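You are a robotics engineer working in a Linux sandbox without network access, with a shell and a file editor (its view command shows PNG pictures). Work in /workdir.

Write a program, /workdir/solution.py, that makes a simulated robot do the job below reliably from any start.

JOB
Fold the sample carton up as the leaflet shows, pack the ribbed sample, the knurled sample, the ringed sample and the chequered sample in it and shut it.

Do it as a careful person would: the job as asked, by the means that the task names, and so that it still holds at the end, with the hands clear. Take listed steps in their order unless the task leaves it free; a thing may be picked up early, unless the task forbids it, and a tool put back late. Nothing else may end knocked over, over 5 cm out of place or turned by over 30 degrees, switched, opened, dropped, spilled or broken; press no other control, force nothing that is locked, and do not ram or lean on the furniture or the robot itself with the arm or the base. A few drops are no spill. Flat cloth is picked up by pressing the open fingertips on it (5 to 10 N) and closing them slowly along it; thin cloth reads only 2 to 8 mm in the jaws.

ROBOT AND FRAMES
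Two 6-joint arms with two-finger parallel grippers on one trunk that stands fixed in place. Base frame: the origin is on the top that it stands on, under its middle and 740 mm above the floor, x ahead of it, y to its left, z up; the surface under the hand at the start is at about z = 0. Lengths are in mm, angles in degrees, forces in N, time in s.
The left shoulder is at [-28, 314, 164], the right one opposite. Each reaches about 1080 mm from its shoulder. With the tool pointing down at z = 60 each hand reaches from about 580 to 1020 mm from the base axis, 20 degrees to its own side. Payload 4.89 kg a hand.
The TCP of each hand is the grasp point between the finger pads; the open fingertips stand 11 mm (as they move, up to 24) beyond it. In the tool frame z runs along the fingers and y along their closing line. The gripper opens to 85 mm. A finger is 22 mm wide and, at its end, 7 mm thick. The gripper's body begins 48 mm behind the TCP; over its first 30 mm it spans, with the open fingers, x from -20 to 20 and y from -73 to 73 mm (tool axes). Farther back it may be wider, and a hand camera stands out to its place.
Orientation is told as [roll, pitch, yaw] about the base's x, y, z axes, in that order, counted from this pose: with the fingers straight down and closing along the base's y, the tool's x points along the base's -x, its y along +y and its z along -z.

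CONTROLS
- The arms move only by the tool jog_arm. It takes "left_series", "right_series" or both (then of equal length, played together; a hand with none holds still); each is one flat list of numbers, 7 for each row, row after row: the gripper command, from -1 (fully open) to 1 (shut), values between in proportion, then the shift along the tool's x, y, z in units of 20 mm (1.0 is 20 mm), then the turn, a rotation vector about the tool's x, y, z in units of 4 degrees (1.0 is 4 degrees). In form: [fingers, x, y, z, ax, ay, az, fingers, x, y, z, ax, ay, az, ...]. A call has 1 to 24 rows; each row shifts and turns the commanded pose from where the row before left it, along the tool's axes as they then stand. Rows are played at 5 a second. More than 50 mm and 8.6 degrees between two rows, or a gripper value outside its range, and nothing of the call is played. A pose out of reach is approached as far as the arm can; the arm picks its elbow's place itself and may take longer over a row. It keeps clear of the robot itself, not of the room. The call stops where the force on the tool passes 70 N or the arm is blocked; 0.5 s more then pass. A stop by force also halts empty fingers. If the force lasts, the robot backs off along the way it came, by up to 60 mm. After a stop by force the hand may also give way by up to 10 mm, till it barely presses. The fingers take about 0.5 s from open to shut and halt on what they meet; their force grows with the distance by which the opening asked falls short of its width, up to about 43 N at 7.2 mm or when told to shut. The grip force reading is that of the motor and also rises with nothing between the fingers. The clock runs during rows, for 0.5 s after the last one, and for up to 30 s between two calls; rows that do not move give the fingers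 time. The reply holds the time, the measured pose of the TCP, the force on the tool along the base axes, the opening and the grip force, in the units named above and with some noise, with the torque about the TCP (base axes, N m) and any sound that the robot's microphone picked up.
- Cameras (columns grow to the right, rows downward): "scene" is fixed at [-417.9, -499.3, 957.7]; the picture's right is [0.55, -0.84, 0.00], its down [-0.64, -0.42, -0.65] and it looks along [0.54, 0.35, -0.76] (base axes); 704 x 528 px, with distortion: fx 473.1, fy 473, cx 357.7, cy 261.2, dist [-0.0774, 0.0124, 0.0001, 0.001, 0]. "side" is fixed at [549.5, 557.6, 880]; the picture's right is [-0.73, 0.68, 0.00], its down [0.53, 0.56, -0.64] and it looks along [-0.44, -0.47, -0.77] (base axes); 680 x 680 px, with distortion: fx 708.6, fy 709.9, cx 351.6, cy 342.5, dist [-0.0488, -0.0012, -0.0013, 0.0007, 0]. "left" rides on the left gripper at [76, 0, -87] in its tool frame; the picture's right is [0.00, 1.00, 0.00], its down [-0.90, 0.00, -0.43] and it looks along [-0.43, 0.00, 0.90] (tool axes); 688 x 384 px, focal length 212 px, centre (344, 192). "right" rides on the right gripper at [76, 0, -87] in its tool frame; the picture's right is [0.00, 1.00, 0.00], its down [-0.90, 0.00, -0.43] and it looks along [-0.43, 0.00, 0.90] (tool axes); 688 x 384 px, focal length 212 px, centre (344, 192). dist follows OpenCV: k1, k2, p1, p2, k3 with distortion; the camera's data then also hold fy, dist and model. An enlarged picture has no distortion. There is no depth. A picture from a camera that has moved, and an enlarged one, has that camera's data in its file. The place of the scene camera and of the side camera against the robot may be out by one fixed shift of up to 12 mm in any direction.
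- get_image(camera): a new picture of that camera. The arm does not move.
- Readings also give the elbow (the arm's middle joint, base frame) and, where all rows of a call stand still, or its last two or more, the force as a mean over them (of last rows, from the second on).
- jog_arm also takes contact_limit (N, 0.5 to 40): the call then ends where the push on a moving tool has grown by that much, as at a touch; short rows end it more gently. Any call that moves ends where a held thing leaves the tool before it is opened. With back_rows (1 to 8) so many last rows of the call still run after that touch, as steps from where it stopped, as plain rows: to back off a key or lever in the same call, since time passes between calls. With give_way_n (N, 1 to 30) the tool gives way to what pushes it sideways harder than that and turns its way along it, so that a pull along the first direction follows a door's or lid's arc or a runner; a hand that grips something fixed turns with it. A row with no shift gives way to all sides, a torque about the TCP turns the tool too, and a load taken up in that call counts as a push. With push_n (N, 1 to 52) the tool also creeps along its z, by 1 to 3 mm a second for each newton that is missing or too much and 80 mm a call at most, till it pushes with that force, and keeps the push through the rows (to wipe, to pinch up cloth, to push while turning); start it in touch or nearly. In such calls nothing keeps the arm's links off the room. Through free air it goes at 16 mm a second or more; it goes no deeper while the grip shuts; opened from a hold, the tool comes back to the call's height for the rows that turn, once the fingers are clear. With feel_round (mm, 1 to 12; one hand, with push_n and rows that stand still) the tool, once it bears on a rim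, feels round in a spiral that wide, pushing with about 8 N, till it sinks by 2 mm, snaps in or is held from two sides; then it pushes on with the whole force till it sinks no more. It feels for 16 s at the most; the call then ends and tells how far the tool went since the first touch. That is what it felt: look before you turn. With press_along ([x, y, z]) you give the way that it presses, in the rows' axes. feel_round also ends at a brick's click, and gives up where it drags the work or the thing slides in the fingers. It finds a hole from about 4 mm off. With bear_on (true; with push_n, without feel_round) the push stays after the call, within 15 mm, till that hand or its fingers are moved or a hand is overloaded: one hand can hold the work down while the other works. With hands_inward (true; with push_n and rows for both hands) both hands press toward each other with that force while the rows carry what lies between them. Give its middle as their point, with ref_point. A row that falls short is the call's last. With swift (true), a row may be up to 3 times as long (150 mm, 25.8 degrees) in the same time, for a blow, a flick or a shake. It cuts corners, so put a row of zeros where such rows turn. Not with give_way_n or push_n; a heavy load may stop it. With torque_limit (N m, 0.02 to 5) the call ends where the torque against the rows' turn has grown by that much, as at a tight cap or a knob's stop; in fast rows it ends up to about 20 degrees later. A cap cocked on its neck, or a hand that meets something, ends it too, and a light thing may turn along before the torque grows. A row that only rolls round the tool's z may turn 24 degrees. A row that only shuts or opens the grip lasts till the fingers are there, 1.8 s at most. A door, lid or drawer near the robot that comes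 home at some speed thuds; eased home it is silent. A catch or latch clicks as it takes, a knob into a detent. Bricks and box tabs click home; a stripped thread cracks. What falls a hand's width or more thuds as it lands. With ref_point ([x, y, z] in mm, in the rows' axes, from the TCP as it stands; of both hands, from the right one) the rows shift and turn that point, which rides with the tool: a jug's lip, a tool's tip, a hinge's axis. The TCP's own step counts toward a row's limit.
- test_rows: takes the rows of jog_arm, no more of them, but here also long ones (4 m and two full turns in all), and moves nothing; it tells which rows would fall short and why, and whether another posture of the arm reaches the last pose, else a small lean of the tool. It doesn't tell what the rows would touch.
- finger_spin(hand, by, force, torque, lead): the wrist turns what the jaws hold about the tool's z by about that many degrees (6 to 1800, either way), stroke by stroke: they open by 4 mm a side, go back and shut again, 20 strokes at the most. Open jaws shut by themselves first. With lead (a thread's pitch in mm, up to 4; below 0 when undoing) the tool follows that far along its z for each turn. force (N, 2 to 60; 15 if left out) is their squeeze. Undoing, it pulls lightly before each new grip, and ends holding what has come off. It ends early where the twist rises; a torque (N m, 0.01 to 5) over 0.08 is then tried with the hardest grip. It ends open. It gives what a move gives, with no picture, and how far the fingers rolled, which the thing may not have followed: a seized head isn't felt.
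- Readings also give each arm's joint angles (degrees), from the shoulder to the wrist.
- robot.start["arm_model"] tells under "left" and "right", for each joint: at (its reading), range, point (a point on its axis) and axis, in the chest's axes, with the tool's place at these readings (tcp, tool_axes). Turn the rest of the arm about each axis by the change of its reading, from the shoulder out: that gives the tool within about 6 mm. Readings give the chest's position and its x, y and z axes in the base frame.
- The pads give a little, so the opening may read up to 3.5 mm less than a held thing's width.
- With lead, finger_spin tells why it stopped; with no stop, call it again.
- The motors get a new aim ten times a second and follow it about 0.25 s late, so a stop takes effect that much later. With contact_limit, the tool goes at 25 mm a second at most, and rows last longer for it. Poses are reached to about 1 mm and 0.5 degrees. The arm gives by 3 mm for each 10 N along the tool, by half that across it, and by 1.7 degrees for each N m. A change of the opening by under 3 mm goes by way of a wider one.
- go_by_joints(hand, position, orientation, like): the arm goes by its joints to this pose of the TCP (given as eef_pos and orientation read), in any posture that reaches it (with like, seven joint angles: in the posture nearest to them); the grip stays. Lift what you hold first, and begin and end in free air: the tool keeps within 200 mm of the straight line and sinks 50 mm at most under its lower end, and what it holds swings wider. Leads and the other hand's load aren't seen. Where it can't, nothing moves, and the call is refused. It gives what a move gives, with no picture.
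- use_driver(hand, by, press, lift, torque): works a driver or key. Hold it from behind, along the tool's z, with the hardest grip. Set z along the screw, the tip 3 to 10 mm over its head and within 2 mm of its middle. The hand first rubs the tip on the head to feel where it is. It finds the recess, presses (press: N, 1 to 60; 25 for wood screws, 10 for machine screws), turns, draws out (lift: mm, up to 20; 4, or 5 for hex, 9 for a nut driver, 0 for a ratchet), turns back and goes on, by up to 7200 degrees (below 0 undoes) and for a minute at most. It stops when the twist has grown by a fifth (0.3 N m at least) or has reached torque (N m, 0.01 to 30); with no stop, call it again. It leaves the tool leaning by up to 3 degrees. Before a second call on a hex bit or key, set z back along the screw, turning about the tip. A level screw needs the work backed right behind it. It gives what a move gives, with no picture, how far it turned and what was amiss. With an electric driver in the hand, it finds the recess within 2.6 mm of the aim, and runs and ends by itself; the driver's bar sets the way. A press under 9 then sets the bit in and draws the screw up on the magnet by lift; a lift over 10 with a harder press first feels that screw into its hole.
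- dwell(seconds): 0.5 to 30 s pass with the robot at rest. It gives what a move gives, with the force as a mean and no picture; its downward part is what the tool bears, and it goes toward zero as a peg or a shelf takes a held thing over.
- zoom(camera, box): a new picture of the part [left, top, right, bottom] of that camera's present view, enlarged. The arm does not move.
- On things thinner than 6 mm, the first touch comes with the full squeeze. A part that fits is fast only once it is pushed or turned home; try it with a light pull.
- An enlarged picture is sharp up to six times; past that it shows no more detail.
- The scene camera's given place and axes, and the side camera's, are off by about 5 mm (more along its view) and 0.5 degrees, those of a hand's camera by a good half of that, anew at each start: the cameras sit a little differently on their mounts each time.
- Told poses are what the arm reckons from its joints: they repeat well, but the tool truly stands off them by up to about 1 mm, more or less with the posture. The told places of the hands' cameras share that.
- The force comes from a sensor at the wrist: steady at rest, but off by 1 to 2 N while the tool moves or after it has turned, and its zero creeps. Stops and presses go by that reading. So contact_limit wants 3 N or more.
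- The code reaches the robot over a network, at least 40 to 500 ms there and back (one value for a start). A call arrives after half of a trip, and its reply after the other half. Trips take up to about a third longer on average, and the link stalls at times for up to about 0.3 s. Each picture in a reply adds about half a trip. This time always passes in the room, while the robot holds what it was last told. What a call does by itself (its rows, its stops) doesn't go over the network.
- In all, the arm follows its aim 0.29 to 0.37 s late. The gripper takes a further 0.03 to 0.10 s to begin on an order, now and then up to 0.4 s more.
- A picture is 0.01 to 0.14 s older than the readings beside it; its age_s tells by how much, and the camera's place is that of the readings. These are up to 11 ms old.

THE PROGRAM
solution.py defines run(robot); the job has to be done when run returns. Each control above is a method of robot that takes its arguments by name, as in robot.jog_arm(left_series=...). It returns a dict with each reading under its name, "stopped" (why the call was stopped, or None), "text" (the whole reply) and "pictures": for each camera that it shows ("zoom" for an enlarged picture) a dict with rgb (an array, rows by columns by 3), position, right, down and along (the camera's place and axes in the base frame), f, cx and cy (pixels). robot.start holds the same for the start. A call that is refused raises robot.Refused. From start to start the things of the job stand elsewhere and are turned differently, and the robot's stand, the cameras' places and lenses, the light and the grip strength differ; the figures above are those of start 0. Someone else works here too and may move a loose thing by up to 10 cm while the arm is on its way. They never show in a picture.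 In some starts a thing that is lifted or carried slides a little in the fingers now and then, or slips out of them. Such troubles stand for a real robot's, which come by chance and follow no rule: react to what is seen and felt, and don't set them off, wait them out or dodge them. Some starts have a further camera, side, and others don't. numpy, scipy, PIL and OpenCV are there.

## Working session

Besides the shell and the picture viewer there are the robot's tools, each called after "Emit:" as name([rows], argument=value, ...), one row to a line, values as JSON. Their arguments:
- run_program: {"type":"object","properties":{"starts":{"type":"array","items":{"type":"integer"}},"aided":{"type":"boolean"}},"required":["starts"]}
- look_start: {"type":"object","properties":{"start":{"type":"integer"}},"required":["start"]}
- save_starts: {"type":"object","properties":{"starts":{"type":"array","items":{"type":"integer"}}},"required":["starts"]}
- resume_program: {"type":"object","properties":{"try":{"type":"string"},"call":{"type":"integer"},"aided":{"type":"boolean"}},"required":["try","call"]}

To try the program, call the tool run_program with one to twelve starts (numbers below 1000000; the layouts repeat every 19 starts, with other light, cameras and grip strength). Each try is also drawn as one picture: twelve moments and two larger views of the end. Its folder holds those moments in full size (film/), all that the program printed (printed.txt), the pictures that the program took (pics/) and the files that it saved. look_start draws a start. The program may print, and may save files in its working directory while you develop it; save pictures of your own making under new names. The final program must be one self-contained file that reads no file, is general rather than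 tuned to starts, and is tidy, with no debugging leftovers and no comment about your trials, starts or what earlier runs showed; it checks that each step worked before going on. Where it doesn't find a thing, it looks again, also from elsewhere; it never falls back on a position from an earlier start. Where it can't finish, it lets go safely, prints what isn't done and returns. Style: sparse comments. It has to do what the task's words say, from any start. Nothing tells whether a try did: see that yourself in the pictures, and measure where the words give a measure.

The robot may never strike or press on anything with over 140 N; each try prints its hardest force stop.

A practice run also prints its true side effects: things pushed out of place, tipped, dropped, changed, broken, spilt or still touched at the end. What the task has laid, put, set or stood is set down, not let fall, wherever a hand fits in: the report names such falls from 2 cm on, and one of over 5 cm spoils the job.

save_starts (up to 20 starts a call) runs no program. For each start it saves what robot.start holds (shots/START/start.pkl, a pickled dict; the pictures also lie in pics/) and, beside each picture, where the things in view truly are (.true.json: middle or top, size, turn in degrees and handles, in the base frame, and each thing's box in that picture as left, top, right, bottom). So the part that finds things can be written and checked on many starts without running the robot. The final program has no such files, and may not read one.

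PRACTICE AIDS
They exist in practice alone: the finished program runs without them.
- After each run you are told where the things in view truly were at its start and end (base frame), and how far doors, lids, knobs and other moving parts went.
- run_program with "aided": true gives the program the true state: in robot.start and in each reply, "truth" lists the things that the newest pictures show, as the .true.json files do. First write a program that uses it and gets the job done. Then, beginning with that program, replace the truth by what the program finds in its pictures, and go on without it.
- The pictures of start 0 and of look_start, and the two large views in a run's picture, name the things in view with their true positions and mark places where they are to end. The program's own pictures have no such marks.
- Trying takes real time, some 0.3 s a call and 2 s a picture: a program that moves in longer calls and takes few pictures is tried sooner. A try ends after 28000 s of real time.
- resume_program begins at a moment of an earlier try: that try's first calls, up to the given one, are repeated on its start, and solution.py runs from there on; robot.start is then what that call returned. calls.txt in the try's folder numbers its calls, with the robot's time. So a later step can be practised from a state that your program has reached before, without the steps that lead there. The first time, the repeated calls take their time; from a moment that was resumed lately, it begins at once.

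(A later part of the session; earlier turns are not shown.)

```bash
cd /workdir && for s in 44 48; do echo == $s; f=$(ls runs/060_start$s/log.txt runs/060_start$s/*/log.txt 2>/dev/null | head -1); awk '/> roll_front/{p=1} p{print; n++} n>42{exit}' $f | cut -c1-170; done
```

```text
== 44
  > roll_front right {'left': ([0.0, -0.0, 4.0], [0.2, 0.2, -1.0]), 'right': ([42.0, 215.0, 5.0], [-0.3, 0.0, -1.0])}
    ~ 203 l [1, -1, 4] F[-6, 4, 39] w0.0 r [42, 83, 19] F[2, -3, 0] w9.2  fw=90 iw=110 wt=70 
    ~ 204 l [-4, -4, 24] F[-1, 0, -1] w0.0  fw=90 iw=111 wt=69 
    ~ 205 l [-51, 88, 67] F[2, 6, -1] w0.0  fw=90 iw=111 wt=69 
    ~ 206 l [-51, 88, 67] F[2, 5, -1] w0.0 r [42, 84, 20] F[1, 0, 0] w9.2  fw=90 iw=111 wt=69 
    ~ 207 l [-52, 88, 59] F[1, 6, -1] w0.0  fw=90 iw=111 wt=69 
    ~ 208 l [-52, 88, 57] F[0, 6, 5] w0.0  fw=90 iw=111 wt=70 
    ~ 209 l [-52, 88, 56] F[-2, 7, 11] w0.0  fw=90 iw=111 wt=70 
    ~ 210 l [-52, 87, 56] F[-3, 6, 20] w0.0  fw=90 iw=110 wt=70 
    ~ 211 l [-51, 87, 55] F[-6, 6, 29] w0.0  fw=90 iw=110 wt=70 
    ~ 212 l [-51, 87, 55] F[-8, 7, 36] w0.0  fw=90 iw=110 wt=70 
    ~ 213 l [-52, 88, 62] F[1, 5, -2] w0.0  fw=90 iw=110 wt=70 
    ~ 214 l [-52, 88, 63] F[1, 5, -2] w0.0 r [42, 84, 21] F[1, 0, 0] w15.5 MOVED [1. 3. 0.] fw=89 iw=104 wt=66 
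    ~ 215 l [-52, 88, 59] F[1, 6, 0] w0.0 MOVED [1. 3. 0.] fw=89 iw=104 wt=66 
    ~ 216 l [-52, 88, 58] F[-1, 5, 6] w0.0 MOVED [1. 3. 0.] fw=89 iw=104 wt=66 
    ~ 217 l [-52, 88, 56] F[-2, 5, 13] w0.0 MOVED [1. 3. 0.] fw=89 iw=97 wt=74 
    ~ 218 l [-51, 87, 56] F[-4, 6, 22] w0.0 MOVED [1. 3. 0.] fw=89 iw=97 wt=74 
    ~ 219 l [-51, 87, 56] F[-6, 7, 29] w0.0 MOVED [1. 2. 0.] fw=89 iw=97 wt=74 
    ~ 220 l [-51, 87, 56] F[-9, 8, 40] w0.0 MOVED [1. 2. 0.] fw=89 iw=96 wt=74 
    ~ 221 l [-52, 89, 63] F[1, 5, -2] w0.0 MOVED [1. 3. 0.] fw=89 iw=98 wt=73 
    ~ 222 l [-52, 89, 63] F[1, 5, -1] w0.0 r [42, 84, 21] F[0, 0, 1] w9.2  fw=90 iw=111 wt=69 
    ~ 223 l [-52, 88, 58] F[2, 6, -1] w0.0  fw=90 iw=111 wt=69 
    ~ 224 l [-52, 88, 57] F[-1, 6, 5] w0.0  fw=90 iw=111 wt=69 
    ~ 225 l [-51, 88, 56] F[-1, 4, 11] w0.0  fw=90 iw=111 wt=69 
    ~ 226 l [-51, 88, 55] F[-4, 5, 18] w0.0  fw=90 iw=111 wt=69 
    ~ 227 l [-51, 88, 55] F[-5, 6, 26] w0.0  fw=90 iw=111 wt=69 
    ~ 228 l [-51, 88, 55] F[-8, 7, 37] w0.0  fw=90 iw=111 wt=70 
    ~ 229 l [-52, 89, 62] F[1, 6, -2] w0.0  fw=90 iw=111 wt=69 
    ~ 230 l [-52, 89, 63] F[1, 6, -2] w0.0 r [42, 84, 21] F[1, 0, 0] w20.8 MOVED [1. 4. 0.] fw=88 iw=99 wt=64 
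    ~ 231 l [-51, 89, 58] F[1, 6, -2] w0.0 MOVED [1. 4. 0.] fw=88 iw=99 wt=64 
    ~ 232 l [-51, 89, 58] F[0, 6, 5] w0.0 MOVED [1. 4. 0.] fw=88 iw=98 wt=64 
    ~ 233 l [-51, 88, 56] F[-2, 4, 11] w0.0 MOVED [1. 4. 0.] fw=88 iw=90 wt=73 
    ~ 234 l [-51, 88, 55] F[-2, 4, 16] w0.0 MOVED [1. 4. 0.] fw=89 iw=78 wt=85 
    ~ 235 l [-51, 88, 55] F[-4, 2, 24] w0.0 MOVED [1. 4. 0.] fw=89 iw=75 wt=88 
    ~ 236 l [-51, 88, 55] F[-6, 3, 36] w0.0 MOVED [1. 4. 0.] fw=89 iw=74 wt=89 
    ~ 237 l [-51, 89, 62] F[1, 6, -1] w0.0 MOVED [1. 4. 0.] fw=88 iw=85 wt=78 
    ~ 238 l [-51, 89, 62] F[1, 5, -2] w0.0 r [42, 83, 23] F[0, -1, 0] w34.6 MOVED [1. 5. 0.] fw=87 iw=83 wt=69 
    ~ 239 l [-52, 89, 63] F[2, 4, -1] w0.0 r [58, 83, 80] F[1, 2, -1] w34.6 MOVED [18. 13. -6.] fw=85 iw=79 wt=59 
    ~ 240 l [-52, 90, 61] F[2, 2, 0] w0.0 MOVED [17. 14. -6.] fw=85 iw=80 wt=59 
    ~ 241 l [-52, 91, 25] F[1, 5, 0] w0.0 MOVED [ 8. 26. -9.] fw=87 iw=85 wt=62 
Trying again: the holding finger is not on the carton
[247 t572] look r [184. 192. -41.] off [ 26.  26. -10.] iw=66 lbe=85 ls=88 rbe=86 rs=88 Fmax 42
[247 t572] plan flap right [184. 192. -11.] cost 0 room 19 legs 5 cpu 0
== 48
  > roll_front right {'left': ([-44.0, -1.0, 4.0], [-0.2, 0.2, -1.0]), 'right': ([42.0, 215.0, 5.0], [-0.3, -0.0, -1.0])}
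    ~ 234 l [-43, -1, 4] F[-7, 2, 38] w0.0 r [43, 83, 21] F[0, 3, 0] w9.5  fw=90 iw=110 wt=70 
    ~ 235 l [-42, -4, 25] F[0, 0, 0] w0.0  fw=90 iw=110 wt=70 
    ~ 236 l [-51, 92, 69] F[0, 0, 0] w0.0  fw=90 iw=110 wt=70 
    ~ 237 l [-51, 92, 69] F[0, 0, 0] w0.0 r [42, 83, 21] F[0, 0, 0] w9.2  fw=90 iw=110 wt=70 
    ~ 238 l [-52, 92, 61] F[0, 0, 1] w0.0  fw=90 iw=110 wt=70 
    ~ 239 l [-52, 92, 60] F[0, -1, 8] w0.0  fw=90 iw=110 wt=70 
    ~ 240 l [-52, 92, 60] F[-5, 1, 16] w0.0  fw=90 iw=110 wt=70 
    ~ 241 l [-52, 92, 60] F[-3, 0, 16] w0.0  fw=90 iw=110 wt=70 
    ~ 242 l [-52, 92, 60] F[-2, -1, 16] w0.0  fw=90 iw=110 wt=70 
    ~ 243 l [-51, 92, 60] F[-2, -1, 16] w0.0  fw=90 iw=110 wt=70 
    ~ 244 l [-51, 92, 60] F[-2, -1, 16] w0.0  fw=90 iw=110 wt=70 
    ~ 245 l [-51, 92, 60] F[-2, 0, 16] w0.0  fw=90 iw=110 wt=70 
   SHORT 246 the left arm fell short {'left': [77.6, -36.6, 156.0, 117.8, 119.9, 93.1], 'right': [66.6, 20.1, 121.4, 153.7, 80.6, -37.5]} []
    ~ 246 l [-52, 92, 79] F[0, 0, -1] w0.0  fw=90 iw=110 wt=70 the left arm fell short
Trying again: the left arm fell short
[252 t635] look l [ 22. 167. -75.] off [ 0. -1.  0.] fw=90 iw=109 lbe=85 lfe=90 ls=88 rbe=86 rfe=90 rs=88 wt=70 Fmax 17
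[252 t635] plan flap right [ 62. 167.  30.] cost 0 room 27 legs 15 cpu 4
[263 t664] look l [ 63. 167.   4.] off [1.  0.  0.4] iw=65 lbe=85 lfe=86 ls=88 rbe=86 rs=88 Fmax 4
[263 t664] plan flap right [ 83. 167.  19.] cost 0 room 27 legs 3 cpu 0
[272 t685] look l [ 82. 167.  19.] off [-1.  0.  0.] iw=65 lbe=85 lfe=86 ls=87 rbe=86 rs=88 Fmax 4
[272 t685] plan flap right [ 82. 167.  19.] cost 0 room 27 legs 1 cpu 0
[284 t706]   bear [-0.2  0.8 -0.1] 15 N
[292 t726] look l [ 82. 167.  19.] off [0. 0. 0.] iw=65 lbe=85 ls=87 rbe=86 rfe=85 rs=88 Fmax 15
[292 t726] plan ('wing', 1) left [ 82. 167.  19.] cost 0 room 23 legs 1 cpu 0
[305 t749]   bear [-2.6  0.4  0.1] 16 N
[314 t781] look l [ 81. 167.  19.] off [-1.  0.  0.] iw=65 lbe=85 llw=94 ls=87 lf=55 rbe=86 rs=88 Fmax 17
[314 t781] plan ('wing', -1) right [101. 167.  19.] cost 0 room 16 legs 2 cpu 0
[323 t799] look l [102. 167.  19.] off [1. 0. 0.] iw=65 lbe=85 lfe=86 llw=94 ls=88 rbe=86 rs=87 Fmax 3
[323 t799] plan ('wing', -1) right [102. 167.  19.] cost 0 room 17 legs 1 cpu 0
[337 t822]   bear [ 2.7  0.8 -0.3] 14 N
[346 t856] look r [102. 168.  19.] off [0. 1. 0.] iw=65 lbe=85 lfe=86 llw=93 ls=87 rbe=86 rlw=93 rs=87 Fmax 15
[346 t856] plan back right [122. 168.  19.] cost 0 room 17 legs 2 cpu 0
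[356 t877] look l [123. 169.  19.] off [1. 1. 0.] iw=65 lbe=85 llw=93 ls=88 rbe=86 rfe=85 rlw=93 rs=87 Fmax 2
[356 t877] plan back right [123. 169.  19.] cost 0 room 17 legs 1 cpu 0
  > raise_lid right {'left': ([-55.0, 82.0, 61.0], [0.7, -0.0, -0.7]), 'right': ([74.0, -240.0, 65.0], [0.0, 0.0, -1.0])}
    ~ 365 l [-55, 82, 61] F[1, 1, 19] w0.0 r [75, -240, 27] F[2, 0, 6] w2.7   
    ~ 366 l [-56, 82, 61] F[-1, 2, 18] w0.0 r [76, -57, 149] F[3, -1, 10] w3.1   
    ~ 368 l [-56, 82, 61] F[-1, 1, 21] w0.0 r [74, -139, 183] F[0, 0, 0] w29.9 MOVED [-2.  2.  0.]  
[372 t922] look l [121. 170.  19.] off [-2.  1.  0.] bw=38 iw=65 lbe=85 llw=90 ls=88 lf=55 rbe=86 rlw=93 rs=88 Fmax 10
  > pack_sample ribbed {'left': ([55.0, -85.0, 208.0], [-0.2, 0.0, -1.0]), 'right': ([33.0, -762.0, 312.0], [-0.0, -0.0, -1.0])}
[372 t922] plan ribbed right [121. 170.  19.] [ 0.  0. -1.] legs 1 cpu 0
    ~ 373 l [383, 260, 309] F[0, 0, 0] w0.0 r [0, -462, 77] F[-3, 1, -6] w64.9   
```

```bash
cd /workdir && ls runs/060_start40/ | tr '\n' ' '; cat pk.py; cat mk.sh; cat lg.sh
```

```text
calls.txt d008_stock.pkl d020_calib.pkl d026_hover.pkl d043_look.pkl d046_hover.pkl d054_look.pkl d058_hover.pkl d074_look.pkl d078_hover.pkl d089_look.pkl d091_hover.pkl d098_look.pkl d102_hover.pkl d115_look.pkl d117_hover.pkl d124_look.pkl d127_hover.pkl d138_look.pkl d141_hover.pkl d149_look.pkl d153_hover.pkl d164_look.pkl d167_hover.pkl d175_look.pkl d179_hover.pkl d194_look.pkl d197_hover.pkl d205_look.pkl d209_hover.pkl d255_look.pkl d257_hover.pkl d264_look.pkl d267_hover.pkl d283_look.pkl d287_hover.pkl d305_look.pkl d307_hover.pkl d314_look.pkl d317_hover.pkl d334_look.pkl d338_hover.pkl d350_look.pkl d353_spot.pkl d359_load.pkl d366_look.pkl d368_spot.pkl d375_load.pkl d381_look.pkl d384_spot.pkl d390_load.pkl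 d396_look.pkl d399_spot.pkl d408_look.pkl d411_spot.pkl d417_load.pkl d424_look.pkl d426_hover.pkl d433_look.pkl d436_hover.pkl d452_look.pkl film film.png log.txt pics printed.txt solution.py import sys,pickle,cv2,numpy as np,os
# pk.py cols W pickle[:view] ... -> tmp/v.png
cols,W=int(sys.argv[1]),int(sys.argv[2]); g=[]
for f in sys.argv[3:]:
    f,_,k=f.partition(':'); d=pickle.load(open(f,'rb'))
    for v in (d['views'] if not k else [d['views'][int(k)]]):
        im=cv2.resize(v['picture']['rgb'][:,:,::-1],(W,W*384//688),interpolation=cv2.INTER_AREA)
        cv2.putText(im,f.split('start')[-1][:-4],(4,14),0,.45,(0,255,255),1,cv2.LINE_AA); g.append(im)
g+=[0*g[0]]*(-len(g)%cols)
cv2.imwrite('/workdir/tmp/v.png',np.vstack([np.hstack(g[i:i+cols]) for i in range(0,len(g),cols)]))
cat lib0.py kin.py core.py model.py ops.py act.py plan.py see.py job.py "$@" > solution.py; python3 -m py_compile solution.py
# lg.sh run start from_pattern [n]
awk "/$3/{f=1} f" runs/$1_start$2/log.txt | sed -E 's/ (lbe|lfe|rbe|rfe|ls|rs)=[-0-9]+//g; s/cpu [0-9]+//; s/stopped in row//; s/; the comm.*//; s/ +/ /g; s/\. / /g; s/\.\]/]/g' | grep -v '^Trying again: *[0-9]' | cut -c1-120 | head -${4:-20}
```

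```bash
cd /workdir && for s in 33 39 40 41 42 43 45 47 50 54; do echo == $s; awk '/> roll_front/{p=1} p&&/look/{exit} p{print}' runs/060_start$s/log.txt > tmp/r.txt; head -2 tmp/r.txt | tail -1 | cut -c1-130;  grep -B2 -A1 heard tmp/r.txt | cut -c1-130; done
```

```text
== 33
    ~ 203 l [-42, 84, 19] F[-4, 4, 0] w12.1 r [-2, -61, 4] F[5, -3, 38] w0.0 MOVED [-2.  1.  0.] fw=90 iw=106 wt=70 
    ~ 224 r [41, 90, 57] F[4, 4, 42] w0.0  fw=90 iw=99 wt=80 
    ~ 225 r [41, 88, 65] F[0, 4, 6] w0.0  fw=90 iw=99 wt=80 
   heard 226 click, click
    ~ 226 l [-42, 83, 19] F[0, 1, 0] w9.6 r [41, 88, 66] F[1, 4, 7] w0.0  fw=90 iw=100 wt=80 
== 39
    ~ 170 l [-42, 83, 20] F[-1, 3, 0] w13.3 r [44, -29, 1] F[6, -7, 40] w0.0 MOVED [-2.  2.  0.] fw=90 iw=103 wt=71 
    ~ 176 r [42, 83, 59] F[1, -1, 10] w0.0  fw=90 iw=107 wt=73 
    ~ 177 r [42, 83, 58] F[2, -3, 15] w0.0  fw=90 iw=102 wt=79 
   heard 178 click, click
    ~ 178 r [42, 83, 58] F[4, -3, 20] w0.0  fw=90 iw=100 wt=80 
== 40
    ~ 215 l [-43, 1, 3] F[-4, 4, 40] w0.0 r [42, 79, 21] F[0, -5, 1] w19.2  fw=89 iw=77 wt=87 
    ~ 244 l [-28, 89, 57] F[-1, -1, 5] w0.0 MOVED [ 2. -1.  0.] fw=90 iw=106 wt=73 
    ~ 245 l [-28, 89, 56] F[-5, -1, 12] w0.0 MOVED [3. 0. 0.] fw=90 iw=102 wt=77 
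   heard 246 click, click
    ~ 246 l [-27, 89, 55] F[-3, -1, 18] w0.0 MOVED [3. 0. 0.] fw=90 iw=99 wt=80 
== 41
    ~ 197 l [-43, 1, 4] F[-5, -3, 41] w0.0 r [43, 82, 21] F[2, 1, 3] w15.2  fw=89 iw=95 wt=76 
    ~ 224 l [-42, 76, 55] F[-4, -10, 24] w0.0 MOVED [-2.  1. -1.] fw=90 iw=102 wt=79 
    ~ 225 l [-42, 76, 55] F[-2, -10, 30] w0.0 MOVED [-2.  1. -1.] fw=90 iw=101 wt=79 
   heard 226 click, click
    ~ 226 l [-42, 77, 55] F[-4, -12, 40] w0.0 MOVED [-3.  0. -1.] fw=90 iw=100 wt=80 
== 42
    ~ 237 l [-42, 81, 18] F[-2, -3, -1] w16.7 r [44, -29, 3] F[4, -3, 38] w0.0 MOVED [-2.  2.  0.] fw=89 iw=89 wt=79 
    ~ 259 r [42, 82, 61] F[-1, -2, 11] w0.0  fw=90 iw=110 wt=70 
    ~ 260 r [42, 82, 61] F[2, -3, 16] w0.0  fw=90 iw=109 wt=71 
   heard 261 click, click
    ~ 261 r [41, 83, 60] F[2, -4, 21] w0.0  fw=90 iw=100 wt=80 
== 43
    ~ 208 l [1, -61, 5] F[-5, -4, 39] w0.0 r [41, 84, 24] F[0, 2, 0] w11.2  fw=90 iw=107 wt=70 
    ~ 232 l [-56, 94, 59] F[-6, -5, 32] w0.0  fw=90 iw=108 wt=72 
    ~ 233 l [-56, 94, 59] F[-7, -4, 37] w0.0  fw=90 iw=101 wt=80 
   heard 234 click, click
    ~ 234 l [-58, 92, 66] F[0, -1, -1] w0.0  fw=90 iw=100 wt=80 
== 45
    ~ 214 l [-43, -29, 6] F[-5, -1, 38] w0.0 r [42, 81, 19] F[1, -3, 0] w18.0  fw=89 iw=84 wt=82 
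    ~ 236 l [-52, 77, 57] F[-2, 2, 11] w0.0  fw=90 iw=109 wt=71 
    ~ 237 l [-52, 77, 56] F[-2, 3, 19] w0.0  fw=90 iw=108 wt=72 
   heard 238 click, click
    ~ 238 l [-51, 77, 55] F[-3, 1, 27] w0.0  fw=90 iw=100 wt=80 
== 47
    ~ 223 l [-43, 83, 19] F[-3, 1, 1] w13.7 r [43, -28, 2] F[5, -4, 40] w0.0  fw=89 iw=101 wt=72 
    ~ 228 r [42, 83, 61] F[0, -1, 11] w0.0  fw=90 iw=109 wt=69 
    ~ 229 r [42, 82, 60] F[0, -2, 13] w0.0  fw=90 iw=100 wt=80 
   heard 230 click, click
    ~ 230 r [42, 83, 60] F[1, -3, 21] w0.0  fw=90 iw=100 wt=80 
== 50
    ~ 216 l [-42, 84, 19] F[0, 3, 0] w12.2 r [44, 2, 3] F[4, -4, 38] w0.0 MOVED [-1.  2.  0.] fw=90 iw=106 wt=70 
    ~ 262 r [41, 92, 55] F[0, -2, 25] w0.0 MOVED [-2. -5. -1.] fw=90 iw=100 wt=79 
Trying again: the tabs do not click home
   heard 264 click, click
== 54
    ~ 203 l [-43, 84, 19] F[-2, 5, 0] w9.2 r [44, -28, 3] F[4, -6, 38] w0.0 MOVED [-1.  2.  0.] fw=90 iw=110 wt=70 
    ~ 212 r [42, 78, 55] F[2, -6, 22] w0.0 MOVED [3. 2. 3.] fw=90 iw=102 wt=78 
    ~ 213 r [42, 78, 55] F[3, -7, 28] w0.0 MOVED [3. 2. 3.] fw=90 iw=100 wt=80 
   heard 214 click, click
    ~ 214 r [42, 79, 55] F[3, -9, 36] w0.0 MOVED [3. 2. 3.] fw=90 iw=100 wt=80 
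```

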